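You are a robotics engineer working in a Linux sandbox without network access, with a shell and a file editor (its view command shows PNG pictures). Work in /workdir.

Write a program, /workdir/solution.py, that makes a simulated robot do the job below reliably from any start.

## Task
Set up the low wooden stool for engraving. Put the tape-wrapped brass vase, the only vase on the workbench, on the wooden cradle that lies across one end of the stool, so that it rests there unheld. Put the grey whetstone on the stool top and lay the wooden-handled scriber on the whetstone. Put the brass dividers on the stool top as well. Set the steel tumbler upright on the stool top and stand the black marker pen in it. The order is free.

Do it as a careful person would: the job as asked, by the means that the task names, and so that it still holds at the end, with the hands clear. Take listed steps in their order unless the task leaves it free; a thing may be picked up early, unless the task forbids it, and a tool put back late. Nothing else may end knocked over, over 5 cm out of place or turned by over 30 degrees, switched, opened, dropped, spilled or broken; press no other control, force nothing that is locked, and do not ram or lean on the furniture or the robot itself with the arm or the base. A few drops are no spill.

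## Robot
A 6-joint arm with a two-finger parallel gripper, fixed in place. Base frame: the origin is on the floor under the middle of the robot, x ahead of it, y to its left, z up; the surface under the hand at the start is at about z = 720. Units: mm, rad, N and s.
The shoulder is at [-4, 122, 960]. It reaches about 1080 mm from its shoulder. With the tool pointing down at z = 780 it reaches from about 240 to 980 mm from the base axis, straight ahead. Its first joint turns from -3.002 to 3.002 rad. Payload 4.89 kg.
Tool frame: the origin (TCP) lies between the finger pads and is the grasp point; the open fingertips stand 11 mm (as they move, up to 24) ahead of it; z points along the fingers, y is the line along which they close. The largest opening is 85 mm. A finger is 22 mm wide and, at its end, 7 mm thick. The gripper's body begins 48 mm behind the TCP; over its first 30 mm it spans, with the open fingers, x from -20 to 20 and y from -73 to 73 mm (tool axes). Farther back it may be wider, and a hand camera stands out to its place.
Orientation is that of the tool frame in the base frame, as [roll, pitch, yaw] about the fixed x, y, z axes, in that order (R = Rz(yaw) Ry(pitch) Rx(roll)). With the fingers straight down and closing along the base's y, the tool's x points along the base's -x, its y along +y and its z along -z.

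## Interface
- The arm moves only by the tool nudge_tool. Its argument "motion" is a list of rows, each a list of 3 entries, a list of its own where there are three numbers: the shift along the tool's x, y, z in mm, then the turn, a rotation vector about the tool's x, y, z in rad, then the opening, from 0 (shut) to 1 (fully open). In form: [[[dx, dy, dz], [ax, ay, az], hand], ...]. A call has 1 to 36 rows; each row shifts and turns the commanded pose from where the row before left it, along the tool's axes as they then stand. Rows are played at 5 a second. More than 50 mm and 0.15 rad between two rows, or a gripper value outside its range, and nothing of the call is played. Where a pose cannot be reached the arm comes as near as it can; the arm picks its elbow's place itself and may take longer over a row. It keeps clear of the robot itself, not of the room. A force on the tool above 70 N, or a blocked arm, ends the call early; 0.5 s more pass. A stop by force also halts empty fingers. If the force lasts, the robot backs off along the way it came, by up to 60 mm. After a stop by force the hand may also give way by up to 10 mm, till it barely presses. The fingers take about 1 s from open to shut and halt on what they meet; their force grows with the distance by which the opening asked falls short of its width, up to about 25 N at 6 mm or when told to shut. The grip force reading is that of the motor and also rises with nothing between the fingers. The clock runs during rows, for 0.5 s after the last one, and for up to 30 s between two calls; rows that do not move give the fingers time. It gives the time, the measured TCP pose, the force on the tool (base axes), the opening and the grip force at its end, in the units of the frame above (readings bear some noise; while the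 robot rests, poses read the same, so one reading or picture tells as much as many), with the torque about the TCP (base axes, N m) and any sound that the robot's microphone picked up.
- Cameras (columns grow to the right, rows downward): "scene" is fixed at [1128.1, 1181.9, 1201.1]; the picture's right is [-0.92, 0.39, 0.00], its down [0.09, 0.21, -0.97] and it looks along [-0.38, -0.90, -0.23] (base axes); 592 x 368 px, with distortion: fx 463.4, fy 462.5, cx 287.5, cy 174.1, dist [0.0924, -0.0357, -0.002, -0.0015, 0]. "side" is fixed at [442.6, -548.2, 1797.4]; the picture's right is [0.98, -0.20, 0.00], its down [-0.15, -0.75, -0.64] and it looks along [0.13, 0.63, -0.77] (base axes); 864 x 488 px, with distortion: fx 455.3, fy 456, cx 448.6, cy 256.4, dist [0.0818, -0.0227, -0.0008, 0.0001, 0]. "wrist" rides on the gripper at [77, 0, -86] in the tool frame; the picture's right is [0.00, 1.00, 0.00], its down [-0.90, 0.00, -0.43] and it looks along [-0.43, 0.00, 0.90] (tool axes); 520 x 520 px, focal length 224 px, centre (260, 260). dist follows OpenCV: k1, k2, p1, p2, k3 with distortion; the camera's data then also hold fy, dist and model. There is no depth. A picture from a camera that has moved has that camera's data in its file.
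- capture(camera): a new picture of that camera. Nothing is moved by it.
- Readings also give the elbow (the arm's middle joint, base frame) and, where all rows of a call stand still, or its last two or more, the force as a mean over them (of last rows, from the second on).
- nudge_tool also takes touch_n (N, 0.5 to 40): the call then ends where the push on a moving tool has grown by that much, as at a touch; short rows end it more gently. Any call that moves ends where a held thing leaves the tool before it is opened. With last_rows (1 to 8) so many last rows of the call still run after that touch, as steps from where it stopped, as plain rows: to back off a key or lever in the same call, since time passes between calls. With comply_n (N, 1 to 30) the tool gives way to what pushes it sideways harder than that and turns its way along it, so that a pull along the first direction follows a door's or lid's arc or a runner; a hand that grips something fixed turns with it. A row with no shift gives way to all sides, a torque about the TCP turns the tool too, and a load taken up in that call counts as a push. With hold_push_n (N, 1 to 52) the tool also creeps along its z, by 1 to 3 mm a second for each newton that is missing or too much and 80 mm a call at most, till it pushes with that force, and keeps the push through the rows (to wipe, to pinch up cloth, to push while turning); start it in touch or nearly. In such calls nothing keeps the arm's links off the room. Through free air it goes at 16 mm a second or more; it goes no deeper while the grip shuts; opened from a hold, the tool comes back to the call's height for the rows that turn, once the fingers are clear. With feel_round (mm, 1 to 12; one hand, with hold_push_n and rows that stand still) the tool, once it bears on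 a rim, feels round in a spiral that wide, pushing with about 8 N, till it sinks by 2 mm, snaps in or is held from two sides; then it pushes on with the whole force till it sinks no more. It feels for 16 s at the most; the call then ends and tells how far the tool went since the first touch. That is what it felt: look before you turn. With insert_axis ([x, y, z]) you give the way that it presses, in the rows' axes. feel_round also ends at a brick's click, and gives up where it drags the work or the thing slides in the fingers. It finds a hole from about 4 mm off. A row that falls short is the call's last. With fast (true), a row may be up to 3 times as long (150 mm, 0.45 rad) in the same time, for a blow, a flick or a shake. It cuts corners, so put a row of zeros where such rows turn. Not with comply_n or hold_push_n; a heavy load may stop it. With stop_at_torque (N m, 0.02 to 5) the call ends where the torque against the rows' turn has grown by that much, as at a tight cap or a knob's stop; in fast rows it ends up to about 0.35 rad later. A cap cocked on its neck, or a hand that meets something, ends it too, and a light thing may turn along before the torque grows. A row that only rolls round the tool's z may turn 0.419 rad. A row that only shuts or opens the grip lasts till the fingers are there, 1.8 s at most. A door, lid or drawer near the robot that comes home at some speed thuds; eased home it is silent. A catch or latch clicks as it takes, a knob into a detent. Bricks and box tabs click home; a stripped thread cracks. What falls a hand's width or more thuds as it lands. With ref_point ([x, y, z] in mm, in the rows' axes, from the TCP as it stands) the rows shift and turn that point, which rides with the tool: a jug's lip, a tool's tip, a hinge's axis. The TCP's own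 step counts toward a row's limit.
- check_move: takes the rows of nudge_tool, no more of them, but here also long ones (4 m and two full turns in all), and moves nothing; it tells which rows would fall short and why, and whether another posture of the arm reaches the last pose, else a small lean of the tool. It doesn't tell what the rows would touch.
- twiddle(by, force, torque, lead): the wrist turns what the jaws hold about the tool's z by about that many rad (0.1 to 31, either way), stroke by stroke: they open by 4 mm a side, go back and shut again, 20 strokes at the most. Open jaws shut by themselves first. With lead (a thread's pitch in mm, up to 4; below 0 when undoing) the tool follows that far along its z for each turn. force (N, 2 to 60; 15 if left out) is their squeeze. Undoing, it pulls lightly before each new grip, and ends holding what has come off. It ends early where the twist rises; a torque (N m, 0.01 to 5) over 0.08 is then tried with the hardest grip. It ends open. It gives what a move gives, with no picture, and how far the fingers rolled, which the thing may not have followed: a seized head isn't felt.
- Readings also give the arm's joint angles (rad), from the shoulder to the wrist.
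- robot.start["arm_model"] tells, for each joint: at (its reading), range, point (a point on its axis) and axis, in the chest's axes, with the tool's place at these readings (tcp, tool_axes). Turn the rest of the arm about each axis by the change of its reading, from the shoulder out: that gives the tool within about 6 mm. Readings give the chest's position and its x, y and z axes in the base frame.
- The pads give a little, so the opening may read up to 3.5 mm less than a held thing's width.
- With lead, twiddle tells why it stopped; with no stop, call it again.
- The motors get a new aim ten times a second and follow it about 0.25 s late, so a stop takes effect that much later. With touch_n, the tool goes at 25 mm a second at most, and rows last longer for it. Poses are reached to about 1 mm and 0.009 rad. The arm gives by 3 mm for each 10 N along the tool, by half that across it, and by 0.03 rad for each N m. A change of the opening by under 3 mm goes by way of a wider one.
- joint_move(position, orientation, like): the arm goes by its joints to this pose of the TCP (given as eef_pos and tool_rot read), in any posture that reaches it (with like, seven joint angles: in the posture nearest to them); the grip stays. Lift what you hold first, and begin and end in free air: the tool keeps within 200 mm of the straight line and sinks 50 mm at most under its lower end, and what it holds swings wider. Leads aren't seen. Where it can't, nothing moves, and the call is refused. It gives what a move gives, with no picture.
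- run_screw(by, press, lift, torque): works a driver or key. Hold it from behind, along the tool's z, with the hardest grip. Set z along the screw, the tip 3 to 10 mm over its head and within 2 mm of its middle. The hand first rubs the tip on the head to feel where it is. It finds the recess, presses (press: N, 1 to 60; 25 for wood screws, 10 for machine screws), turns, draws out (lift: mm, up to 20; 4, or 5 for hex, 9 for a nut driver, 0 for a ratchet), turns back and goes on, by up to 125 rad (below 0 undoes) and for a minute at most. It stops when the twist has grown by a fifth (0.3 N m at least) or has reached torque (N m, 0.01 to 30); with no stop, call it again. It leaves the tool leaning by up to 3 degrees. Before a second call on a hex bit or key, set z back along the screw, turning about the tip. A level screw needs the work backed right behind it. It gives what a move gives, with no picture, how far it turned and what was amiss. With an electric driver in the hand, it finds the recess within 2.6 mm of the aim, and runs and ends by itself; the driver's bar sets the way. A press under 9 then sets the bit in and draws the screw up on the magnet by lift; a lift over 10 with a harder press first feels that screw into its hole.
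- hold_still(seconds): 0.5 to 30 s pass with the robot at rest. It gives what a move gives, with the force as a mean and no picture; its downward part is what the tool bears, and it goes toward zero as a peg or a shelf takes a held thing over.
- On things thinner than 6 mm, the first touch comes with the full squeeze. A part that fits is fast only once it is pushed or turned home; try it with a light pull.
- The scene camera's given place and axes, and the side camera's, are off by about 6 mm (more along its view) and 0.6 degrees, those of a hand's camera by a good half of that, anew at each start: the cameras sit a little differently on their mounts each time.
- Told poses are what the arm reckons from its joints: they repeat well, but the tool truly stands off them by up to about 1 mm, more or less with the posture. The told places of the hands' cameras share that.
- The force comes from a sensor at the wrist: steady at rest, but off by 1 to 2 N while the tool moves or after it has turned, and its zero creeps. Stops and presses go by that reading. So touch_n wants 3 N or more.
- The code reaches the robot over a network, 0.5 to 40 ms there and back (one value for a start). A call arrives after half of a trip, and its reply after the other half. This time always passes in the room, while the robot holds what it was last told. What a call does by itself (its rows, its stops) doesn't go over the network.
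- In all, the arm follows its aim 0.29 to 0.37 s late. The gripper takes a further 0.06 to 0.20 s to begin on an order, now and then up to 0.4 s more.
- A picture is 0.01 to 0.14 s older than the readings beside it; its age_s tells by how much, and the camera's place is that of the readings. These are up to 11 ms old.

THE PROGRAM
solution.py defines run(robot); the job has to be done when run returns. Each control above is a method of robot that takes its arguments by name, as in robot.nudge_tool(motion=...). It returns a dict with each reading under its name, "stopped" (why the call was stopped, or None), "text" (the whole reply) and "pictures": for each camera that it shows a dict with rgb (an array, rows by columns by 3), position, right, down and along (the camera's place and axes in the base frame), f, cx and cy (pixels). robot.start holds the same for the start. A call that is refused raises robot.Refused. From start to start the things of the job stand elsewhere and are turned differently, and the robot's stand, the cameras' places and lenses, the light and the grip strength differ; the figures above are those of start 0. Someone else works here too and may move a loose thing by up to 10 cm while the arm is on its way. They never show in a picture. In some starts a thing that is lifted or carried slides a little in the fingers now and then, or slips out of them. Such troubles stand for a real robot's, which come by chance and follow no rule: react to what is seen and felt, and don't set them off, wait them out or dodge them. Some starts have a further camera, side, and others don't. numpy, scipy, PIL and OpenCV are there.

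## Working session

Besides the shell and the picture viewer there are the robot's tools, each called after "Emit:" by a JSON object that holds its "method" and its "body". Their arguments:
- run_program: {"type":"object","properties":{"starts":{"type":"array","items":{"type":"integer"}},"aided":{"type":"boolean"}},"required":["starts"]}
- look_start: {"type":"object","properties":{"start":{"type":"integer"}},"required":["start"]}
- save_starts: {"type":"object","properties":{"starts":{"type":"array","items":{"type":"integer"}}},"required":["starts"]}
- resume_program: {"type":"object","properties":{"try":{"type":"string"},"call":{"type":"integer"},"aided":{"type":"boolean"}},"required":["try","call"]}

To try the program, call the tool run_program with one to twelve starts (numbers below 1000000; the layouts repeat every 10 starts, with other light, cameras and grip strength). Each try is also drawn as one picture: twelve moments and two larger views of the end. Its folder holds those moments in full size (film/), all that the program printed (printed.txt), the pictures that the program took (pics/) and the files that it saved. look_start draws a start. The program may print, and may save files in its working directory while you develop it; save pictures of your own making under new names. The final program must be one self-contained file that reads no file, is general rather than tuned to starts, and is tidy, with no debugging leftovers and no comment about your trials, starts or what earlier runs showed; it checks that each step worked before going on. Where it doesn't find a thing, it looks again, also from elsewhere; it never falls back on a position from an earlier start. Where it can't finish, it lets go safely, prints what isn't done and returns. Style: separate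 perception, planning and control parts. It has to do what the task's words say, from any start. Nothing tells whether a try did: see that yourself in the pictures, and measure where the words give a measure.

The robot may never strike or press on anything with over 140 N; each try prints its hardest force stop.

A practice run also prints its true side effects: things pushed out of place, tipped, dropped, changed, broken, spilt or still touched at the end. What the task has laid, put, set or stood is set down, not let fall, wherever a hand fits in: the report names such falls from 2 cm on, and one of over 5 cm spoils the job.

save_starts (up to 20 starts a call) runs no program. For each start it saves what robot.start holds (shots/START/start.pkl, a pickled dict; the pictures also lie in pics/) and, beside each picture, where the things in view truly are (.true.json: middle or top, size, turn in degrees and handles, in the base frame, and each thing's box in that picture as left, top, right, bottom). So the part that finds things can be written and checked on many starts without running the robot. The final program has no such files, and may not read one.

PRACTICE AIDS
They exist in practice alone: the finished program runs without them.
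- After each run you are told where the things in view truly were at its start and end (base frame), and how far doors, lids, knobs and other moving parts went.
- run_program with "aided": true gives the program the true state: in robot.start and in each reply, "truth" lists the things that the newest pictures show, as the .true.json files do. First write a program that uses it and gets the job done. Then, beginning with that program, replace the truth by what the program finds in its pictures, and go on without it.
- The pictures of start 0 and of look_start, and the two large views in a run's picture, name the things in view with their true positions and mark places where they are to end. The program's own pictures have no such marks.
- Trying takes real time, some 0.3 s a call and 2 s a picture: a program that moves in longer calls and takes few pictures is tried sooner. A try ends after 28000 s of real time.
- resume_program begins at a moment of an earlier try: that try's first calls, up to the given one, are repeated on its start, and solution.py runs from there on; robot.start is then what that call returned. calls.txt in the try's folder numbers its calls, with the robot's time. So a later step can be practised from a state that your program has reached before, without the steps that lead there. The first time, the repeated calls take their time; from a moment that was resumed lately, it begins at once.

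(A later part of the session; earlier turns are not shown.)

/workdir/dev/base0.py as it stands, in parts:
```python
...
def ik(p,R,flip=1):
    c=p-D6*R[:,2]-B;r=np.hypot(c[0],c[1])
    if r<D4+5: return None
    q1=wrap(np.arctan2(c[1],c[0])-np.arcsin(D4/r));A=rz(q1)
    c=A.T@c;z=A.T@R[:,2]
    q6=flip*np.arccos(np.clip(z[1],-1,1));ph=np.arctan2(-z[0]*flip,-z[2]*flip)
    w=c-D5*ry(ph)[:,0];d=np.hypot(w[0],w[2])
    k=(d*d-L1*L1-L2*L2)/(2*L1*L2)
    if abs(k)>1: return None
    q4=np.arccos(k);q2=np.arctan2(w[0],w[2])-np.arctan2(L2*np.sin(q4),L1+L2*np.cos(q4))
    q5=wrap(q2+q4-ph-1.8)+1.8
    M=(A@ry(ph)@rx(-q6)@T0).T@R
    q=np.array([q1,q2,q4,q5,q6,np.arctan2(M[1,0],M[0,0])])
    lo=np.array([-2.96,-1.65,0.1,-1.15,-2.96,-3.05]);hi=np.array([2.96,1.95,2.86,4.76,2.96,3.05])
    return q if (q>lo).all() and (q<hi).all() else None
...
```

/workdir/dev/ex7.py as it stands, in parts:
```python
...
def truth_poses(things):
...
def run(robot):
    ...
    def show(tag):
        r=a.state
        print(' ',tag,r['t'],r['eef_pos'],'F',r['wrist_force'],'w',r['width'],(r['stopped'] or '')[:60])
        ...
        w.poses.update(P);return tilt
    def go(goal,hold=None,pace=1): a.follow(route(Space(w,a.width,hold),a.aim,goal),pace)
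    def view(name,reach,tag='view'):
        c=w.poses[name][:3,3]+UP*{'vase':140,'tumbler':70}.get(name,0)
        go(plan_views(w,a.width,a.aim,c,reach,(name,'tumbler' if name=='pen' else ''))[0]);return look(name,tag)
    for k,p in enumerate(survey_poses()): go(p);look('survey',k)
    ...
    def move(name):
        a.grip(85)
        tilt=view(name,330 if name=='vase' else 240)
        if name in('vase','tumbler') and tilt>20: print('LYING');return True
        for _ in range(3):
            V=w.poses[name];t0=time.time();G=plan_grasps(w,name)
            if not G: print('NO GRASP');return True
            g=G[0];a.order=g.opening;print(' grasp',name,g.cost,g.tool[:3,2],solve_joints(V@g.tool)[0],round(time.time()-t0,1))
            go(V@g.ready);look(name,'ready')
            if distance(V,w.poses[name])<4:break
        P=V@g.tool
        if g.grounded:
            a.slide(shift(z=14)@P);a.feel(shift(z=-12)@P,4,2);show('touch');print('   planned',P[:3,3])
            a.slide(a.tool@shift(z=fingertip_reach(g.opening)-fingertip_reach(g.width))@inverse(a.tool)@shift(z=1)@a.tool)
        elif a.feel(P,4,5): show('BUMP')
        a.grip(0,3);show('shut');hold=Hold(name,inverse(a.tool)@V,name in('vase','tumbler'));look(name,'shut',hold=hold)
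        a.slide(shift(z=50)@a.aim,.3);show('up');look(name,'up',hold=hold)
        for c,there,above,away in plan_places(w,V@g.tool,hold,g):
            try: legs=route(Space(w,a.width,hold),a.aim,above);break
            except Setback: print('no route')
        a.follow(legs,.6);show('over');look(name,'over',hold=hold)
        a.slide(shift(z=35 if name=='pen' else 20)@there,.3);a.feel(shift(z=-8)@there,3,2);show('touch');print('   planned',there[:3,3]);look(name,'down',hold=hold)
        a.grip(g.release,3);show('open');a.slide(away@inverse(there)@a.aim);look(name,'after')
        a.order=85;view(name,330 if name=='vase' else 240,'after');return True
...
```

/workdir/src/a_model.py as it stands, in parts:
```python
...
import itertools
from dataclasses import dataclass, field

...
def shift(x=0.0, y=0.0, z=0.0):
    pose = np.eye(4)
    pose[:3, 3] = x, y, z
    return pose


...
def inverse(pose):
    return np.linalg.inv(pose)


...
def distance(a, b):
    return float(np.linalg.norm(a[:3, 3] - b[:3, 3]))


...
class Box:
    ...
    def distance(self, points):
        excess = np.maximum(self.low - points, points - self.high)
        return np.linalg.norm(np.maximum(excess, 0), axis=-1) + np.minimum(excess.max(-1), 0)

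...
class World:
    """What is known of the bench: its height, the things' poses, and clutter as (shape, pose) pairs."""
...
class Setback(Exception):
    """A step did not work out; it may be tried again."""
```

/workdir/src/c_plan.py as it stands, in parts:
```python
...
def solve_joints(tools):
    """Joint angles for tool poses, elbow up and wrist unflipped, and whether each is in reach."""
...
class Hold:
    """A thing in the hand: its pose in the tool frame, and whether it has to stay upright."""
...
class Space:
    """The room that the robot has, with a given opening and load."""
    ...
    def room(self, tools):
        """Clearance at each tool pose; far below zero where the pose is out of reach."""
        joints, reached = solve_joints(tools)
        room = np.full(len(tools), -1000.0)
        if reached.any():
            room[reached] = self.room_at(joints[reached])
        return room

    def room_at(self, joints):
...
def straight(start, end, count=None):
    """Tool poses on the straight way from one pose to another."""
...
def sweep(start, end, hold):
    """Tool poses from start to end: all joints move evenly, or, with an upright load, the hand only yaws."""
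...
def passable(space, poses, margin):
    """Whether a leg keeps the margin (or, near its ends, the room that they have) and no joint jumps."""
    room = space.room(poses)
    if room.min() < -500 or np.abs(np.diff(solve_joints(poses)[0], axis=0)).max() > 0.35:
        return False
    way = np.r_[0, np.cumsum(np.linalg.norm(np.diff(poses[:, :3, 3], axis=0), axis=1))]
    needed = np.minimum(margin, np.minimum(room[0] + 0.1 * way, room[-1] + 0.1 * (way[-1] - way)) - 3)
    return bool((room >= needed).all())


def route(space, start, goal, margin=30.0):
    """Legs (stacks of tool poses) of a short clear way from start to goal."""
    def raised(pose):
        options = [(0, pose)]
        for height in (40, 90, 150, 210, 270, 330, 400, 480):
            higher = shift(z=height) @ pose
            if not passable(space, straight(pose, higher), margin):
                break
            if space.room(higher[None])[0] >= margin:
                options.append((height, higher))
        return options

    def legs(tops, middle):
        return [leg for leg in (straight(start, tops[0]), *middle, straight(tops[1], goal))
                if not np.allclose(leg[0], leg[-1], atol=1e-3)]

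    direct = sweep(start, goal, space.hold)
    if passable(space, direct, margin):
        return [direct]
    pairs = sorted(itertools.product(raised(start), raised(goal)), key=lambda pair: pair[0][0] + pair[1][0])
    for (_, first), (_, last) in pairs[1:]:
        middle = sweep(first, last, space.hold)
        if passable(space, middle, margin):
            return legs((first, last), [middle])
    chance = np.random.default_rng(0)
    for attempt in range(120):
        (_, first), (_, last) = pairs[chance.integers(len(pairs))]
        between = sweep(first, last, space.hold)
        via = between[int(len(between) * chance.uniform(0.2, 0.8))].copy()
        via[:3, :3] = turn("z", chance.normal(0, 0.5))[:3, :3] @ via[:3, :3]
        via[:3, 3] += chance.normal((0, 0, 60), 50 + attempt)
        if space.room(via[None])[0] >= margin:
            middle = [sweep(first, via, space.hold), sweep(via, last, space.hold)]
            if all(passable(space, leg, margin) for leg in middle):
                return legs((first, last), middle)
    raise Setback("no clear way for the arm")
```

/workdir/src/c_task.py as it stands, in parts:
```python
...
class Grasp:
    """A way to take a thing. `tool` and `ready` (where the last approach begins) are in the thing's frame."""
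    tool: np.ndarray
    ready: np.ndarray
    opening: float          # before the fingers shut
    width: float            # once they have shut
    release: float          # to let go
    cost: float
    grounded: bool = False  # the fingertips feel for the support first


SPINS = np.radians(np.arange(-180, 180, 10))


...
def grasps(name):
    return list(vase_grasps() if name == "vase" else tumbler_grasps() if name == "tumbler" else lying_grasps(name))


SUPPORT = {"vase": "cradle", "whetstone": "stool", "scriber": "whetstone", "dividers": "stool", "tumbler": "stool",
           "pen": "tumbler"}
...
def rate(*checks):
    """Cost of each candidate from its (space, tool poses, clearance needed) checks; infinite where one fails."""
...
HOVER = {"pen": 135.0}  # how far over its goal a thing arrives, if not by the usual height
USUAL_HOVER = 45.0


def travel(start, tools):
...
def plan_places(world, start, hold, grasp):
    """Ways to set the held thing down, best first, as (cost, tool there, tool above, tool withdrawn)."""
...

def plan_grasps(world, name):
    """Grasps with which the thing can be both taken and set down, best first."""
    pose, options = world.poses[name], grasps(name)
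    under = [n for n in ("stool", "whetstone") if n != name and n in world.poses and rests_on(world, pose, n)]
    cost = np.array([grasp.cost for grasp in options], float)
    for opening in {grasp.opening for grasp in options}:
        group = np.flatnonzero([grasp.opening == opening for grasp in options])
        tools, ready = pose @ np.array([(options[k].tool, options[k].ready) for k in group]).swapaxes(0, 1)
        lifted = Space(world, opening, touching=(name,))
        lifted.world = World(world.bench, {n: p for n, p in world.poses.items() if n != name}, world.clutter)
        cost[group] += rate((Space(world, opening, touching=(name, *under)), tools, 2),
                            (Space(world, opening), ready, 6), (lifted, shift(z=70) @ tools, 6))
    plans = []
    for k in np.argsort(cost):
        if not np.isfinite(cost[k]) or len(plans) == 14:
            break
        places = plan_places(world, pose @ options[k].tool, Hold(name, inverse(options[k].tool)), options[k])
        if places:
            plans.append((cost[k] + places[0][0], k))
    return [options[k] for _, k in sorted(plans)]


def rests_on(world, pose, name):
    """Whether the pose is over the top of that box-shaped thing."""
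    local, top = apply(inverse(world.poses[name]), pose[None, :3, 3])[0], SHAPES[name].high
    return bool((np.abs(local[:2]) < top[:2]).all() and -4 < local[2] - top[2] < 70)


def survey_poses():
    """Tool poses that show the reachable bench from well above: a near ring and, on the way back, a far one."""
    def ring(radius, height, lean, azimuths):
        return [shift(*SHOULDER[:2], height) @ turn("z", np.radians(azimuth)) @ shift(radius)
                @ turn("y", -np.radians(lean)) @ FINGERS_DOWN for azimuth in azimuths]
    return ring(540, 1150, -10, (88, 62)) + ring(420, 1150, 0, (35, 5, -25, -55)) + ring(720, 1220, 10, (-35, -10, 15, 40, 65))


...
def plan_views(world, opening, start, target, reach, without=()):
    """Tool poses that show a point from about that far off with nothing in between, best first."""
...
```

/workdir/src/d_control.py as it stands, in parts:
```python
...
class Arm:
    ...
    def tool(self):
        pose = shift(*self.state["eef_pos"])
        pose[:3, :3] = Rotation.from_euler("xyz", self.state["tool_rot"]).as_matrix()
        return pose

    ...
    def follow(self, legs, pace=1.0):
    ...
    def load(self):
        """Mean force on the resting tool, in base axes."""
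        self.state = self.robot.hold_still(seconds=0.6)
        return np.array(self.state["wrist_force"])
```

```bash
cd /workdir; cat > dev/t2.py <<'E'
import sys,time;sys.path.insert(0,'dev')
from feas import load
exec(''.join(open(f).read() for f in ('src/a_model.py','src/c_plan.py','src/c_task.py','src/d_control.py','dev/ex7.py')))
np.set_printoptions(precision=2)
w=World();w.poses=truth_poses(load(0));name='vase'
G=plan_grasps(w,name)
for g in G[:14]:
    V=w.poses[name];hold=Hold(name,inverse(g.tool),True);pl=plan_places(w,V@g.tool,hold,g)
    print(g.cost,g.tool[:3,2],solve_joints(V@g.tool)[0],solve_joints(pl[0][1])[0],pl[0][0])
g=G[0];hold=Hold(name,inverse(g.tool),True);pl=plan_places(w,V@g.tool,hold,g)
S=sweep(shift(z=400)@V@g.tool,shift(z=50)@pl[0][2],hold)
print(np.c_[Space(w,28,hold).room(S),solve_joints(S)[0],S[:,:3,3]][::6])
E
python dev/t2.py
```

```text
0 [-0.88 -0.32 -0.34] [-0.42  0.66  1.89  1.45  2.28  2.82] [0.19 0.93 0.98 3.03 2.23 0.29] 21.320103476294747
0 [ 0.6   0.72 -0.34] [-1.48  0.46  2.36  1.73  0.84 -2.81] [-0.2   0.88  1.04  2.84  0.6  -0.57] 26.292087433871316
0 [ 0.72  0.6  -0.34] [-1.56  0.43  2.47  1.85  0.76 -2.75] [-0.2   0.88  1.04  2.84  0.6  -0.57] 26.580269310371815
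15 [-0.93  0.34 -0.17] [-0.66  0.85  1.62  1.08  1.88 -0.06] [-0.25  1.02  0.81  2.35  0.2   2.1 ] 37.22753140964668
15 [-0.85  0.49 -0.17] [-0.73  0.85  1.61  1.07  1.78 -0.04] [-0.25  1.02  0.81  2.35  0.2   2.1 ] 37.269897426812165
15 [-0.97  0.17 -0.17] [-0.59  0.84  1.64  1.1   1.98 -0.08] [-0.25  1.02  0.81  2.35  0.2   2.1 ] 37.263266515552196
15 [-0.75  0.63 -0.17] [-0.8   0.84  1.62  1.07  1.67 -0.02] [-0.25  1.02  0.81  2.35  0.2   2.1 ] 37.3880978602497
15 [-0.98 -0.   -0.17] [-0.53  0.82  1.68  1.13  2.09 -0.1 ] [-0.25  1.02  0.81  2.35  0.2   2.1 ] 37.377848533637675
15 [-0.63  0.75 -0.17] [-0.88  0.83  1.65  1.08  1.57 -0.  ] [-0.25  1.02  0.81  2.35  0.2   2.1 ] 37.57809207429668
15 [-0.49  0.85 -0.17] [-0.95  0.82  1.69  1.11  1.48  0.02] [-0.25  1.02  0.81  2.35  0.2   2.1 ] 37.83409269093154
15 [-0.34  0.93 -0.17] [-1.03  0.79  1.74  1.14  1.38  0.03] [-0.25  1.02  0.81  2.35  0.2   2.1 ] 38.14880674583419
15 [-0.17  0.97 -0.17] [-1.1   0.77  1.81  1.18  1.28  0.05] [-0.25  1.02  0.81  2.35  0.2   2.1 ] 38.51376040726516
15 [ 0.    0.98 -0.17] [-1.18  0.73  1.88  1.23  1.19  0.07] [-0.25  1.02  0.81  2.35  0.2   2.1 ] 38.91955991274442
15 [ 0.17  0.97 -0.17] [-1.26  0.7   1.97  1.3   1.09  0.09] [-0.25  1.02  0.81  2.35  0.2   2.1 ] 39.355955119447685
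[[-143.71   -0.42    0.2     1.39    0.49    2.28    2.82  378.42 -167.39 1196.21]
 [-147.05   -0.39    0.24    1.34    0.51    2.34    2.78  407.64 -181.64 1196.16]
 [-139.92   -0.37    0.28    1.29    0.54    2.41    2.73  438.29 -193.73 1196.55]
 [-116.38   -0.34    0.32    1.25    0.58    2.47    2.67  470.13 -203.51 1197.32]
 [ -97.26   -0.31    0.36    1.21    0.62    2.53    2.6   502.93 -210.81 1198.43]
 [ -58.77   -0.29    0.39    1.17    0.69    2.58    2.52  536.43 -215.51 1199.82]
 [ -47.6    -0.26    0.41    1.14    0.77    2.63    2.43  570.37 -217.5  1201.41]
 [ -27.75   -0.24    0.43    1.13    0.87    2.68    2.31  604.49 -216.71 1203.15]
 [  -7.87   -0.21    0.45    1.12    1.01    2.72    2.18  638.5  -213.08 1204.95]
 [  11.07   -0.19    0.47    1.12    1.18    2.76    2.02  672.15 -206.59 1206.75]
 [  28.78   -0.16    0.49    1.13    1.38    2.78    1.83  705.16 -197.22 1208.46]
 [  26.31   -0.13    0.52    1.14    1.6     2.79    1.63  737.27 -185.01 1210.  ]
 [  11.12   -0.11    0.55    1.13    1.82    2.79    1.42  768.23 -170.01 1211.29]
 [  13.29   -0.08    0.59    1.11    2.03    2.77    1.22  797.78 -152.27 1212.25]
 [  21.49   -0.06    0.63    1.08    2.2     2.74    1.05  825.7  -131.91 1212.8 ]
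 [  32.21   -0.03    0.68    1.04    2.34    2.71    0.9   851.76 -109.03 1212.86]
 [  49.07   -0.      0.71    0.99    2.45    2.66    0.77  875.76  -83.77 1212.34]
 [  63.82    0.02    0.75    0.95    2.53    2.61    0.67  897.51  -56.28 1211.18]
 [  76.83    0.05    0.78    0.92    2.6     2.56    0.58  916.84  -26.74 1209.31]
 [  91.34    0.07    0.8     0.89    2.66    2.5     0.51  933.6     4.67 1206.65]
 [ 107.16    0.1     0.83    0.87    2.71    2.44    0.44  947.67   37.75 1203.15]
 [ 109.04    0.13    0.84    0.85    2.75    2.38    0.39  958.94   72.3  1198.75]
 [ 103.69    0.15    0.85    0.85    2.79    2.31    0.34  967.33  108.08 1193.4 ]
 [  97.34    0.18    0.86    0.85    2.83    2.25    0.3   972.78  144.89 1187.05]]
```

```bash
cd /workdir; python - <<'E'
s=open('src/c_plan.py').read()
s=s.replace('''    room = space.room(poses)
    if room.min() < -500 or np.abs(np.diff(solve_joints(poses)[0], axis=0)).max() > 0.35:
        return False
    way = np.r_[0, np.cumsum(np.linalg.norm(np.diff(poses[:, :3, 3], axis=0), axis=1))]
    needed = np.minimum(margin, np.minimum(room[0] + 0.1 * way, room[-1] + 0.1 * (way[-1] - way)) - 3)
    return bool((room >= needed).all())
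''','''    joints, reached = solve_joints(poses)
    if not reached.all() or np.abs(np.diff(joints, axis=0)).max() > 0.35:
        return False
    first, last = space.room_at(joints[[0, -1]])
    way = np.r_[0, np.cumsum(np.linalg.norm(np.diff(poses[:, :3, 3], axis=0), axis=1))]
    needed = np.minimum(margin, np.minimum(first + 0.1 * way, last + 0.1 * (way[-1] - way)) - 3)
    return all((space.room_at(joints[::stride]) >= needed[::stride]).all() for stride in (9, 1))
''')
s=s.replace('def route(space, start, goal, margin=30.0):\n    """Legs (stacks of tool poses) of a short clear way from start to goal."""','def route(space, start, goal, detours=100, margin=25.0):\n    """Legs (stacks of tool poses) of a short clear way from start to goal, or None."""')
s=s.replace("for attempt in range(120):","for attempt in range(detours):")
s=s.replace('    raise Setback("no clear way for the arm")','    return None')
s=s.replace('''    direct = sweep(start, goal, space.hold)
    if passable(space, direct, margin):
        return [direct]
''','''    for direct in (sweep(start, goal, space.hold), straight(start, goal))[:1 + (distance(start, goal) < 150)]:
        if passable(space, direct, margin):
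            return [direct]
''')
s+='''def first_route(space, start, ends):
    """The first of these end poses that can be got to, by its index, and the legs there; plain ways come first."""
    for detours, count in ((0, 10), (100, 4)):
        for index, end in enumerate(ends[:count]):
            legs = route(space, start, end, detours)
            if legs is not None:
                return index, legs
    raise Setback("no clear way for the arm")


'''
open('src/c_plan.py','w').write(s)
s=open('src/c_task.py').read()
i=s.index("def plan_grasps");j=s.index("def rests_on")
s=s[:i]+'''def plan_grasp(world, start, name):
    """The best grasp that can be got to, and with which the thing can be carried to a goal."""
    pose, options = world.poses[name], grasps(name)
    under = [n for n in ("stool", "whetstone") if n != name and n in world.poses and rests_on(world, pose, n)]
    rest = replace(world, poses={n: p for n, p in world.poses.items() if n != name})
    cost = np.array([grasp.cost for grasp in options], float)
    for opening in {grasp.opening for grasp in options}:
        group = np.flatnonzero([grasp.opening == opening for grasp in options])
        tools, ready = pose @ np.array([(options[k].tool, options[k].ready) for k in group]).swapaxes(0, 1)
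        cost[group] += rate((Space(world, opening, touching=(name, *under)), tools, 2),
                            (Space(world, opening), ready, 6), (Space(rest, opening), shift(z=70) @ tools, 6))
    plans = []
    for k in np.argsort(cost)[:min(40, np.isfinite(cost).sum())]:
        if len(plans) < 8 or name == "vase":
            hold = options[k].hold(name)
            places = plan_places(world, pose @ options[k].tool, hold, options[k])
            plans += [(cost[k] + place[0], options[k], place[2]) for place in places[:1]]
    plans.sort(key=lambda plan: plan[0])
    for detours, count in ((0, 40), (100, 5)):
        for _, grasp, above in plans[:count]:
            lifted = shift(z=LIFT) @ pose @ grasp.tool
            if (route(Space(world, grasp.width, grasp.hold(name)), lifted, above, detours) is not None
                    and route(Space(world, grasp.opening), start, pose @ grasp.ready) is not None):
                return grasp
    raise Setback(f"no way to take the {name}")


'''+s[j:]
s=s.replace('''feel for the support first
''','''feel for the support first

    def hold(self, name):
        return Hold(name, inverse(self.tool), upright=name in ("vase", "tumbler"))
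''')
s=s.replace("USUAL_HOVER = 45.0\n","USUAL_HOVER = 45.0\nLIFT = 45.0\n")
open('src/c_task.py','w').write(s)
s=open('src/a_model.py').read()
s=s.replace("import dataclass, field","import dataclass, field, replace")
open('src/a_model.py','w').write(s)
E
cat > dev/t1.py <<'E'
import sys,time;sys.path.insert(0,'dev')
from feas import load
exec(''.join(open(f).read() for f in ('src/a_model.py','src/c_plan.py','src/c_task.py','src/d_control.py','dev/ex7.py')))
for s in (0,1,2,3,4,15,6,7,8,9):
    w=World();w.poses=truth_poses(load(s));print('==',s)
    S=survey_poses();cur=S[-1]
    for name in SUPPORT:
        t=time.time();v=plan_views(w,85,cur,w.poses[name][:3,3],260,(name,));k,_=first_route(Space(w,85),cur,v);cur=v[k]
        g=plan_grasp(w,cur,name);t1=time.time()-t
        V=w.poses[name]
        hold=g.hold(name);pl=plan_places(w,V@g.tool,hold,g)
        n,legs=first_route(Space(w,g.width,hold),shift(z=LIFT)@V@g.tool,[p[2] for p in pl]);c,there,above,away=pl[n]
        print(name,k,round(g.cost),g.opening,solve_joints(V@g.tool)[0],solve_joints(there)[0],round(c),n,len(legs),max(l[:,2,3].max() for l in legs).round(),round(t1,1),round(time.time()-t,1))
        w.poses[name]=there@hold.pose;cur=away
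E
python dev/t1.py
```

```text
== 0
vase 0 3 66 [-0.3  0.9  2.6  4.   2.7  1. ] [0.1 0.9 1.1 3.  2.  0.2] 16 0 3 1172.0 1.6 2.0
whetstone 0 0 82 [0.4 0.4 2.3 2.8 1.6 0.9] [0.1 0.4 1.4 1.8 1.6 0.1] 10 0 2 1045.0 1.3 1.7
scriber 0 0 38 [ 0.1  0.9  0.6  1.5  1.6 -0.1] [0.1 0.4 1.3 1.8 1.6 0.1] 6 0 1 1072.0 0.2 0.2
dividers 0 0 50 [-0.1  0.3  2.6  2.9  1.6  0.2] [-0.1  0.4  1.4  1.8  1.6 -0.1] 10 0 2 1060.0 1.4 1.8
tumbler 0 4 30 [0.5 1.1 0.7 2.1 1.5 0.2] [-0.   0.5  1.2  1.9  1.5 -0. ] 9 0 2 1220.0 0.9 1.1
pen 0 0 42 [0.2 0.7 2.4 3.2 0.8 1.8] [0.  0.4 1.5 2.5 1.6 0. ] 21 0 3 1317.0 1.0 1.6
== 1
vase 0 0 66 [-0.7  0.5  2.4  1.8  0.7 -2.7] [-0.1  0.8  1.3  3.   0.6 -0.5] 20 0 2 1167.0 2.5 3.2
whetstone 0 0 82 [0.5 0.5 2.2 2.7 1.6 0.6] [0.2 0.3 1.5 1.9 1.6 0.2] 9 0 3 1085.0 1.6 2.1
scriber 0 0 38 [ 0.2  0.8  0.8  1.6  1.6 -0. ] [0.2 0.4 1.4 1.8 1.6 0.2] 6 0 1 1071.0 0.2 0.2
dividers 0 11 50 [0.3 0.3 2.4 2.2 1.5 0.2] [-0.   0.7  1.   1.2  1.6 -0. ] 13 0 3 1094.0 1.7 2.3
tumbler 0 9 30 [ 1.   1.2  0.7  2.4  1.6 -0.1] [0.2 0.4 1.5 2.4 1.7 0.2] 13 0 2 1171.0 1.4 1.8
pen 0 0 42 [0.3 0.7 2.4 3.5 0.8 2. ] [0.1 0.3 1.6 2.5 1.6 0.1] 23 0 3 1317.0 1.5 2.2
== 2
vase 0 3 66 [0.3 0.7 2.6 3.4 2.7 1.5] [0.6 0.8 1.2 3.1 1.7 0.1] 16 0 2 1133.0 2.0 2.6
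whetstone 0 0 82 [1.2 0.4 2.3 2.7 1.6 1.1] [ 0.5  0.4  1.5  1.9  1.6 -0.3] 15 0 2 1135.0 1.5 2.1
scriber 0 0 38 [ 0.6  0.9  0.7  1.5  1.6 -0.4] [ 0.5  0.4  1.4  1.8  1.6 -0.3] 7 0 1 1072.0 0.3 0.4
dividers 0 0 50 [ 0.2  0.4  2.4  2.8  1.6 -1.5] [ 0.3  0.5  1.3  1.8  1.6 -0.5] 13 0 2 1081.0 1.8 2.6
tumbler 0 0 30 [ 1.3  0.7  1.5  2.2  1.5 -0.1] [ 0.4  0.7  0.8  1.5  1.5 -0. ] 10 0 3 1168.0 1.1 1.4
pen 0 0 42 [0.3 0.4 2.5 2.5 0.9 0.9] [0.5 0.4 1.5 2.5 1.6 0. ] 16 0 3 1317.0 0.9 1.3
== 3
vase 0 8 66 [0.2 0.6 2.7 3.2 2.7 1.7] [0.2 0.8 1.2 3.  2.1 0.3] 13 0 2 1165.0 1.2 1.7
whetstone 0 0 82 [ 0.9  0.6  2.   2.6  1.6 -1.3] [0.2 0.3 1.5 1.9 1.6 0.2] 14 0 3 1135.0 1.3 1.8
scriber 0 0 38 [ 0.2  0.8  0.8  1.6  1.6 -0. ] [0.2 0.4 1.4 1.8 1.6 0.2] 6 0 1 1071.0 0.3 0.3
dividers 0 6 50 [0.7 0.3 2.6 2.7 1.8 2.1] [-0.   0.2  1.8  2.3  1.6 -0. ] 16 0 3 1317.0 1.9 2.7
tumbler 0 0 30 [0.6 1.  0.9 1.9 1.5 0.2] [0.  0.5 1.  1.6 1.5 0. ] 8 0 3 1218.0 1.1 1.5
pen 0 0 42 [0.3 0.7 2.4 3.5 0.8 2. ] [0.1 0.3 1.6 2.5 1.6 0.1] 23 0 3 1317.0 1.4 2.1
== 4
vase 0 3 66 [-0.2  0.7  2.3  3.   2.7  1.6] [0.2 0.9 1.  3.  2.1 0.2] 15 0 3 1222.0 3.4 4.0
whetstone 0 0 82 [0.8 0.5 2.1 2.6 1.6 0.5] [0.2 0.5 1.4 1.8 1.6 0.2] 10 0 3 1135.0 1.5 2.0
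scriber 0 6 38 [ 0.2  0.7  1.   2.   1.6 -0. ] [0.2 0.3 1.5 2.2 1.6 0.2] 6 0 1 1072.0 0.2 0.3
dividers 0 0 50 [-0.   0.3  2.7  2.9  1.6  0.3] [-0.   0.4  1.4  1.8  1.6 -0. ] 10 0 2 1068.0 1.9 2.3
tumbler 0 0 30 [0.5 1.  0.8 1.9 1.5 0.2] [0.  0.7 0.8 1.5 1.5 0. ] 6 0 3 1168.0 1.2 1.4
pen 0 0 42 [0.3 0.7 2.3 3.3 0.8 2. ] [0.1 0.4 1.5 2.5 1.6 0.1] 22 0 3 1317.0 1.1 1.8
== 15
vase 0 0 66 [-0.2  0.4  2.5  1.8  0.8 -2.8] [-0.1  0.8  1.3  3.   0.6 -0.5] 18 0 2 1154.0 3.6 4.0
whetstone 0 0 82 [0.9 0.8 1.6 2.4 1.6 1. ] [0.2 0.3 1.5 1.9 1.6 0.2] 10 0 2 1135.0 1.6 2.1
scriber 0 0 38 [ 0.2  0.8  0.8  1.6  1.6 -0. ] [0.2 0.4 1.4 1.8 1.6 0.2] 6 0 1 1071.0 0.3 0.4
dividers 0 0 50 [ 0.3  0.4  2.4  2.8  1.6 -1.2] [-0.   0.3  1.5  1.9  1.6 -0. ] 12 0 3 1135.0 2.1 2.7
tumbler 0 0 30 [ 0.6  1.   0.9  1.9  1.5 -0. ] [0.  0.5 1.  1.6 1.5 0. ] 7 0 2 1218.0 1.1 1.5
pen 0 0 42 [0.3 0.7 2.4 3.5 0.8 2. ] [0.1 0.3 1.6 2.5 1.6 0.1] 23 0 3 1317.0 1.5 2.2
== 6
vase 0 8 66 [-0.1  0.6  2.4  2.9  2.7  1.7] [-0.1  0.9  1.   2.8  2.2  0.4] 13 0 2 1144.0 1.8 2.4
whetstone 0 0 82 [-0.4  0.3  2.5  2.8  1.6 -1.2] [-0.4  0.4  1.5  1.9  1.6 -0.4] 10 0 2 1048.0 2.4 3.1
scriber 0 0 38 [-0.3  0.8  0.8  1.6  1.6 -0.4] [-0.4  0.4  1.4  1.8  1.6 -0.4] 6 0 1 1071.0 0.2 0.2
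dividers 0 0 50 [-1.   0.5  2.2  2.7  1.6  0.3] [-0.5  0.5  1.3  1.8  1.6 -0.5] 13 0 2 1195.0 1.7 2.2
tumbler 0 0 30 [0.5 0.8 1.2 2.  1.6 0.2] [-0.3  0.7  0.7  1.5  1.7  0.1] 9 0 3 1168.0 1.1 1.4
pen 0 0 42 [-0.7  0.4  2.5  2.4  1.   0.7] [-0.4  0.4  1.5  2.5  1.6 -0. ] 16 0 3 1317.0 0.9 1.2
== 7
vase 0 15 66 [-0.3  0.7  2.   1.3  1.5  0. ] [-0.2  0.9  0.9  1.6  0.2  1.4] 30 0 2 1135.0 4.1 4.4
whetstone 0 0 82 [0.5 0.4 2.4 2.8 1.6 1. ] [0.2 0.3 1.5 1.9 1.6 0.2] 11 0 2 1045.0 9.0 9.7
scriber 0 0 38 [ 0.2  0.8  0.8  1.6  1.6 -0. ] [0.2 0.4 1.4 1.8 1.6 0.2] 6 0 1 1071.0 0.3 0.4
dividers 0 6 50 [0.3 0.3 2.5 2.5 1.5 0.1] [-0.   0.6  1.1  1.4  1.6 -0. ] 12 0 3 1093.0 2.0 2.8
tumbler 0 0 30 [ 0.6  1.   0.8  1.8  1.5 -0.1] [0.  0.5 1.  1.6 1.5 0. ] 8 0 2 1218.0 1.4 1.6
pen 0 0 42 [0.3 0.7 2.4 3.5 0.8 2. ] [0.1 0.3 1.6 2.5 1.6 0.1] 23 0 3 1317.0 1.4 1.9
== 8
vase 0 3 66 [0.2 0.9 2.5 4.  2.6 1. ] [0.2 0.9 1.  3.  1.9 0.2] 14 0 2 1138.0 1.7 2.2
whetstone 0 0 82 [0.4 0.4 2.4 2.8 1.6 1.7] [0.2 0.5 1.3 1.8 1.6 0.2] 13 0 2 1050.0 1.4 2.0
scriber 0 6 38 [0.2 0.8 0.9 2.  1.6 0. ] [0.3 0.4 1.5 2.1 1.6 0.3] 6 0 1 1072.0 0.2 0.2
dividers 0 6 50 [0.5 0.3 2.7 2.9 1.8 1.7] [0.1 0.4 1.5 2.2 1.6 0.1] 16 0 3 1257.0 1.4 2.2
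tumbler 0 0 30 [0.8 0.8 1.2 2.1 1.5 0.1] [0.1 0.7 0.7 1.5 1.5 0.1] 9 0 3 1168.0 1.6 2.1
pen 0 0 42 [0.4 0.8 2.2 3.4 0.9 2.1] [0.2 0.5 1.4 2.5 1.7 0.2] 23 0 3 1317.0 1.5 2.0
== 9
vase 0 8 66 [-0.1  0.6  2.6  3.1  2.6  1.7] [0.2 0.7 1.3 3.1 1.9 0.2] 15 0 2 1133.0 2.4 2.9
whetstone 0 11 82 [0.3 0.3 2.4 2.2 1.5 0.2] [0.2 0.6 1.  1.2 1.5 0.1] 11 0 3 1088.0 1.6 2.0
scriber 0 0 38 [ 0.2  0.8  0.8  1.6  1.6 -0. ] [0.2 0.4 1.4 1.8 1.6 0.2] 6 0 1 1071.0 0.3 0.4
dividers 0 0 50 [ 0.9  0.4  2.3  2.7  1.6 -1.1] [-0.   0.4  1.4  1.8  1.6 -0. ] 15 0 3 1195.0 1.6 2.6
tumbler 0 0 30 [0.9 1.  0.8 1.9 1.5 0.2] [0.  0.5 1.  1.6 1.5 0. ] 10 0 2 1168.0 2.0 2.3
pen 0 0 42 [0.3 0.7 2.4 3.5 0.8 2. ] [0.1 0.3 1.6 2.5 1.6 0.1] 23 0 3 1317.0 1.8 2.7
```

```bash
cd /workdir; python - <<'E'
s=open('src/c_plan.py').read()
s=s.replace("key=lambda pair: pair[0][0] + pair[1][0])\n    for (_, first), (_, last) in pairs[1:]:","\n                   key=lambda pair: pair[0][0] + pair[1][0] + 3 * max(pair[0][1][2, 3], pair[1][1][2, 3]))\n    for (_, first), (_, last) in pairs[1:]:")
open('src/c_plan.py','w').write(s)
s=open('dev/ex7.py').read()
s=s.replace("def go(goal,hold=None,pace=1): a.follow(route(Space(w,a.width,hold),a.aim,goal),pace)","def go(goals,hold=None,pace=1):\n        k,legs=first_route(Space(w,a.width,hold),a.aim,goals);a.follow(legs,pace);return k")
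s=s.replace("else ''))[0]);return","else '')));return").replace("go(p)","go([p])").replace("go(V@g.ready)","go([V@g.ready])")
s=s.replace("""G=plan_grasps(w,name)
            if not G: print('NO GRASP');return True
            g=G[0];""","g=plan_grasp(w,a.aim,name);")
i=s.index("        for c,there,above,away in");j=s.index("show('over')")
s=s[:i]+"        pl=plan_places(w,a.aim,hold,g);c,there,above,away=pl[go([p[2] for p in pl],hold,.6)];"+s[j:]
open('dev/ex7.py','w').write(s)
E
cat src/a_model.py src/c_plan.py src/c_task.py src/d_control.py dev/ex7.py > solution.py; python -c "import solution"
```

```text
(no output)
```

Emit:
{"method": "run_program", "body": {"starts": [1,7], "aided": true}}

```text
start 1: the program ran to its end; ended at 272 s after 169 calls; force stops 0; side effects: tumbler tipped; picture: runs/012_start1/film.png
truly, at the start (base frame, mm): tape-wrapped brass vase middle [417.0, 120.0, 856.0], turned -22.0 degrees; wooden vase cradle middle [949.0, 207.0, 994.0], turned 90.0 degrees; whetstone middle [402.0, 364.0, 732.0], turned -94.0 degrees; stool top top [710.0, 196.0, 975.0], turned 90.0 degrees; engraving scriber middle [803.0, 262.0, 980.0], turned -170.0 degrees; brass dividers middle [276.0, 237.0, 724.0], turned 3.0 degrees; steel tumbler middle [543.0, 864.0, 781.0], turned -93.0 degrees; marker pen middle [369.0, 473.0, 728.0], turned -180.0 degrees
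truly, at the end (base frame, mm): tape-wrapped brass vase middle [928.0, 203.0, 1149.0], turned -56.0 degrees; wooden vase cradle middle [949.0, 207.0, 994.0], turned 90.0 degrees; whetstone middle [641.0, 246.0, 987.0], turned -89.0 degrees; stool top top [710.0, 196.0, 975.0], turned 90.0 degrees; engraving scriber middle [639.0, 245.0, 1005.0], turned -179.0 degrees; brass dividers middle [696.0, 124.0, 979.0], turned 1.0 degrees; steel tumbler middle [613.0, 1048.0, 757.0], turned -149.0 degrees; marker pen middle [481.0, 885.0, 728.0], turned 148.0 degrees; marker cap middle [501.0, 919.0, 729.0], turned 148.0 degrees; kitchen scale middle [570.0, 1270.0, 729.0], turned -90.0 degrees
truly, parts that move: foot end cradle nut turns from 0 (shut) to 10080 (open) degrees: 0 at the start, 0 to 0 on the way, 0 at the end; sliding cradle bar slides from 0 (shut) to 35 (open) mm: -0 at the start, -0 to -0 on the way, 0 at the end; neck end cradle nut turns from 0 (shut) to 10080 (open) degrees: 0 at the start, 0 to 0 on the way, 0 at the end; dividers leg turns from 0 (shut) to 70 (open) degrees: 0 at the start, 0 to 0 on the way, -0 at the end; kitchen scale tare button slides from 0 (shut) to 2 (open) mm: -0 at the start, -0 to -0 on the way, -0 at the end
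0 in hand [-19.1   0.6  16.1]
  up 158.2 [267.1, 236.6, 797.1] F [1.1, 0.2, -1.9] w 17.1 
      dividers up [276.0, 237.0, 774.0] 3.0 0 in hand [-18.7  -0.1  16.3]
  over 165.5 [687.7, 124.1, 1045.9] F [0.0, -0.1, -1.8] w 17.1 
      dividers over [697.0, 124.0, 1023.0] 1.0 0 in hand [-19.   -0.2  15.8]
  touch 170.2 [687.2, 124.1, 1001.7] F [-0.1, -0.4, 0.8] w 17.1 stopped in row 13: the force on the tool changed by as much 
   planned [ 686.7  124.4 1002.1]
      dividers down [696.0, 124.0, 979.0] 1.0 0 in hand [-18.4  -0.2  15.9]
  open 171.9 [687.2, 124.1, 1001.7] F [0.2, -0.1, 0.7] w 33.1 
      dividers after [696.0, 124.0, 979.0] 1.0 0 in hand 
      dividers after [696.0, 124.0, 979.0] 1.0 0 in hand 
----- tumbler
 grasp tumbler 9.0 [ 0.3  0.4 -0.9] [ 1.   1.2  0.7  2.4  1.6 -0.1] 1.7
  shut 191.7 [507.0, 879.2, 832.6] F [0.8, 0.1, 1.2] w 7.6 
      tumbler shut [540.0, 865.0, 781.0] -94.0 1 in hand [ 23.6 -31.1  49.3]
  up 193.6 [506.7, 879.4, 882.2] F [0.1, 0.1, -1.8] w 7.2 
      tumbler up [540.0, 866.0, 827.0] -93.0 3 in hand [ 24.5 -31.1  52.6]
SETBACK a move was stopped: stopped in row 12: the held thing left the tool; the commanded pose is now the measured one ng left the tool; the commanded pose is now the measured one
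  at 196.9 [555.1, 836.8, 991.1] F [1.1, -0.8, 0.0] w 0.0 stopped in row 12: the held thing left the tool; the command
      tumbler after [476.0, 910.0, 757.0] -120.0 86 in hand 
LYING
----- pen
 grasp pen 2.8000000000000003 [-0.6  0.  -0.8] [0.4 0.6 2.4 3.3 1.  2. ] 1.1
  touch 242.0 [368.8, 416.4, 743.9] F [0.2, -0.1, 0.6] w 42.6 stopped in row 11: the force on the tool changed by as much 
   planned [369.  416.8 747.1]
  shut 245.4 [368.5, 415.5, 746.0] F [-0.2, -0.3, -0.2] w 17.5 
      pen shut [369.0, 473.0, 728.0] 179.0 89 in hand [34.3  0.5 49.5]
  up 247.3 [368.2, 415.4, 796.2] F [-0.2, -0.1, -0.9] w 17.5 
      pen up [369.0, 473.0, 778.0] 180.0 89 in hand [34.2  0.8 49.8]
  over 258.5 [473.4, 904.5, 947.0] F [-0.3, 0.3, -0.8] w 17.5 
      pen over [479.0, 913.0, 888.0] 37.0 9 in hand [32.8 -0.4 50.1]
  touch 266.4 [473.8, 904.3, 803.9] F [0.3, 0.2, -0.6] w 17.5 
   planned [473.3 904.3 812. ]
   MOVED tumbler [476. 910. 696.] [ 613. 1048.  696.] tool [473.8 904.3 803.9]
      pen down [467.0, 890.0, 758.0] 31.0 42 in hand [42.8 -1.2 22.8]
  open 268.2 [473.5, 903.6, 803.5] F [-0.8, 0.4, -0.6] w 32.3 
      pen after [481.0, 885.0, 728.0] 148.0 89 in hand 
      pen after [481.0, 885.0, 728.0] 148.0 89 in hand

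start 7: the program ran to its end; ended at 432 s after 300 calls; force stops 0; side effects: tumbler tipped; vase on the floor; picture: runs/012_start7/film.png
truly, at the start (base frame, mm): tape-wrapped brass vase middle [315.0, 84.0, 856.0], turned 90.0 degrees; wooden vase cradle middle [949.0, 207.0, 994.0], turned 90.0 degrees; whetstone middle [337.0, 325.0, 732.0], turned 65.0 degrees; stool top top [710.0, 196.0, 975.0], turned 90.0 degrees; engraving scriber middle [803.0, 262.0, 980.0], turned -170.0 degrees; brass dividers middle [289.0, 210.0, 724.0], turned -171.0 degrees; steel tumbler middle [615.0, 662.0, 781.0], turned -149.0 degrees; marker pen middle [369.0, 473.0, 728.0], turned -180.0 degrees
truly, at the end (base frame, mm): wooden vase cradle middle [949.0, 207.0, 994.0], turned 90.0 degrees; whetstone middle [641.0, 246.0, 987.0], turned 90.0 degrees; stool top top [710.0, 195.0, 975.0], turned 90.0 degrees; engraving scriber middle [640.0, 246.0, 1005.0], turned 180.0 degrees; brass dividers middle [697.0, 123.0, 979.0], turned 179.0 degrees; steel tumbler middle [708.0, 545.0, 758.0], turned -141.0 degrees; marker pen middle [645.0, 534.0, 757.0], turned 62.0 degrees; marker cap middle [664.0, 554.0, 784.0], turned 62.0 degrees; white wrapper strip middle [827.0, 529.0, 720.0], its own corners [[847.0, 531.0, 720.0], [845.0, 538.0, 720.0], [807.0, 527.0, 720.0], [808.0, 520.0, 720.0]], 100% lying open; black rag middle [946.0, 582.0, 724.0], its own corners [[1002.0, 556.0, 721.0], [966.0, 643.0, 722.0], [913.0, 632.0, 721.0], [913.0, 515.0, 725.0]], 100% lying open; low work stool middle [781.0, 195.0, 853.0], turned 90.0 degrees; green wrapper scrap middle [990.0, 637.0, 720.0], its own corners [[1001.0, 624.0, 720.0], [992.0,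 654.0, 720.0], [979.0, 650.0, 720.0], [988.0, 620.0, 720.0]], 100% lying open; dividers leg middle [732.0, 127.0, 979.0], turned to 0.0 degrees (shut 0.0, open 70.0); fennel sachet strip middle [1066.0, 587.0, 722.0], turned 97.0 degrees
truly, parts that move: dividers leg turns from 0 (shut) to 70 (open) degrees: 0 at the start, 0 to 0 on the way, 0 at the end; sliding cradle bar slides from 0 (shut) to 35 (open) mm: -0 at the start, -0 to -0 on the way, 0 at the end
 829.0] F [-1.2, 1.4, 2.4] w 5.2 
      tumbler shut [618.0, 660.0, 782.0] -150.0 1 in hand [-0.5 32.3 50.1]
  up 308.1 [640.9, 631.1, 877.8] F [-0.6, 0.6, -1.1] w 5.2 
      tumbler up [618.0, 659.0, 830.0] -150.0 3 in hand [-0.1 32.3 50.4]
SETBACK a move was stopped: stopped in row 15: the held thing left the tool; the commanded pose is now the measured one ng left the tool; the commanded pose is now the measured one
  at 312.0 [709.0, 518.0, 1023.7] F [-0.4, -0.9, -0.5] w 0.0 stopped in row 15: the held thing left the tool; the command
      tumbler after [710.0, 546.0, 758.0] -141.0 84 in hand 
LYING
----- pen
 grasp pen 2.8000000000000003 [-0.6  0.  -0.8] [0.4 0.6 2.4 3.3 1.  2. ] 1.1
  touch 356.0 [369.3, 416.3, 744.8] F [0.2, -0.5, 0.9] w 42.0 stopped in row 11: the force on the tool changed by as much 
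   planned [369.  416.8 747.1]
  shut 359.2 [369.4, 415.3, 747.6] F [0.1, -0.2, -0.4] w 17.5 
      pen shut [369.0, 473.0, 728.0] 180.0 90 in hand [33.5 -0.5 50.9]
  up 361.1 [369.4, 415.1, 797.6] F [0.1, -0.1, -1.1] w 3.5 
      pen up [369.0, 453.0, 728.0] -180.0 89 in hand [-12.9  -0.8  78.2]
SETBACK a move was stopped: stopped in row 1: the held thing left the tool; the commanded pose is now the measured one ng left the tool; the commanded pose is now the measured one
  at 362.4 [369.4, 415.1, 797.6] F [0.2, -0.5, -0.1] w 0.0 stopped in row 1: the held thing left the tool; the commande
      pen after [369.0, 453.0, 728.0] 180.0 89 in hand 
 grasp pen 2.8000000000000003 [-0.6  0.  -0.8] [0.3 0.6 2.4 3.3 0.9 2. ] 1.1
  touch 405.2 [368.9, 396.7, 744.8] F [-0.1, 0.2, 1.4] w 42.3 stopped in row 11: the force on the tool changed by as much 
   planned [369.  396.8 747.1]
  shut 408.4 [369.2, 395.2, 747.6] F [0.1, 1.1, 0.9] w 17.5 
      pen shut [370.0, 453.0, 728.0] 179.0 89 in hand [33.2  0.5 51.2]
  up 410.3 [369.2, 394.8, 797.8] F [0.1, 0.3, -0.2] w 17.5 
      pen up [370.0, 453.0, 778.0] 180.0 89 in hand [33.5  0.6 51.6]
  over 420.0 [701.6, 546.3, 948.8] F [-4.3, 0.4, 2.5] w 17.5 
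      pen over [711.0, 548.0, 888.0] -22.0 9 in hand [34.4  1.5 51. ]
  touch 426.0 [698.9, 552.8, 833.3] F [-0.5, -0.4, -0.3] w 17.5 stopped in row 14: the force on the tool changed by as much 
   planned [702.2 546.2 813.6]
      pen down [677.0, 553.0, 794.0] -32.0 54 in hand [42.9 -0.4 13.6]
  open 427.7 [699.1, 552.8, 833.8] F [-0.3, 0.2, -0.2] w 32.5 
      pen after [645.0, 534.0, 757.0] 62.0 45 in hand 
      pen after [645.0, 534.0, 757.0] 62.0 45 in hand
```

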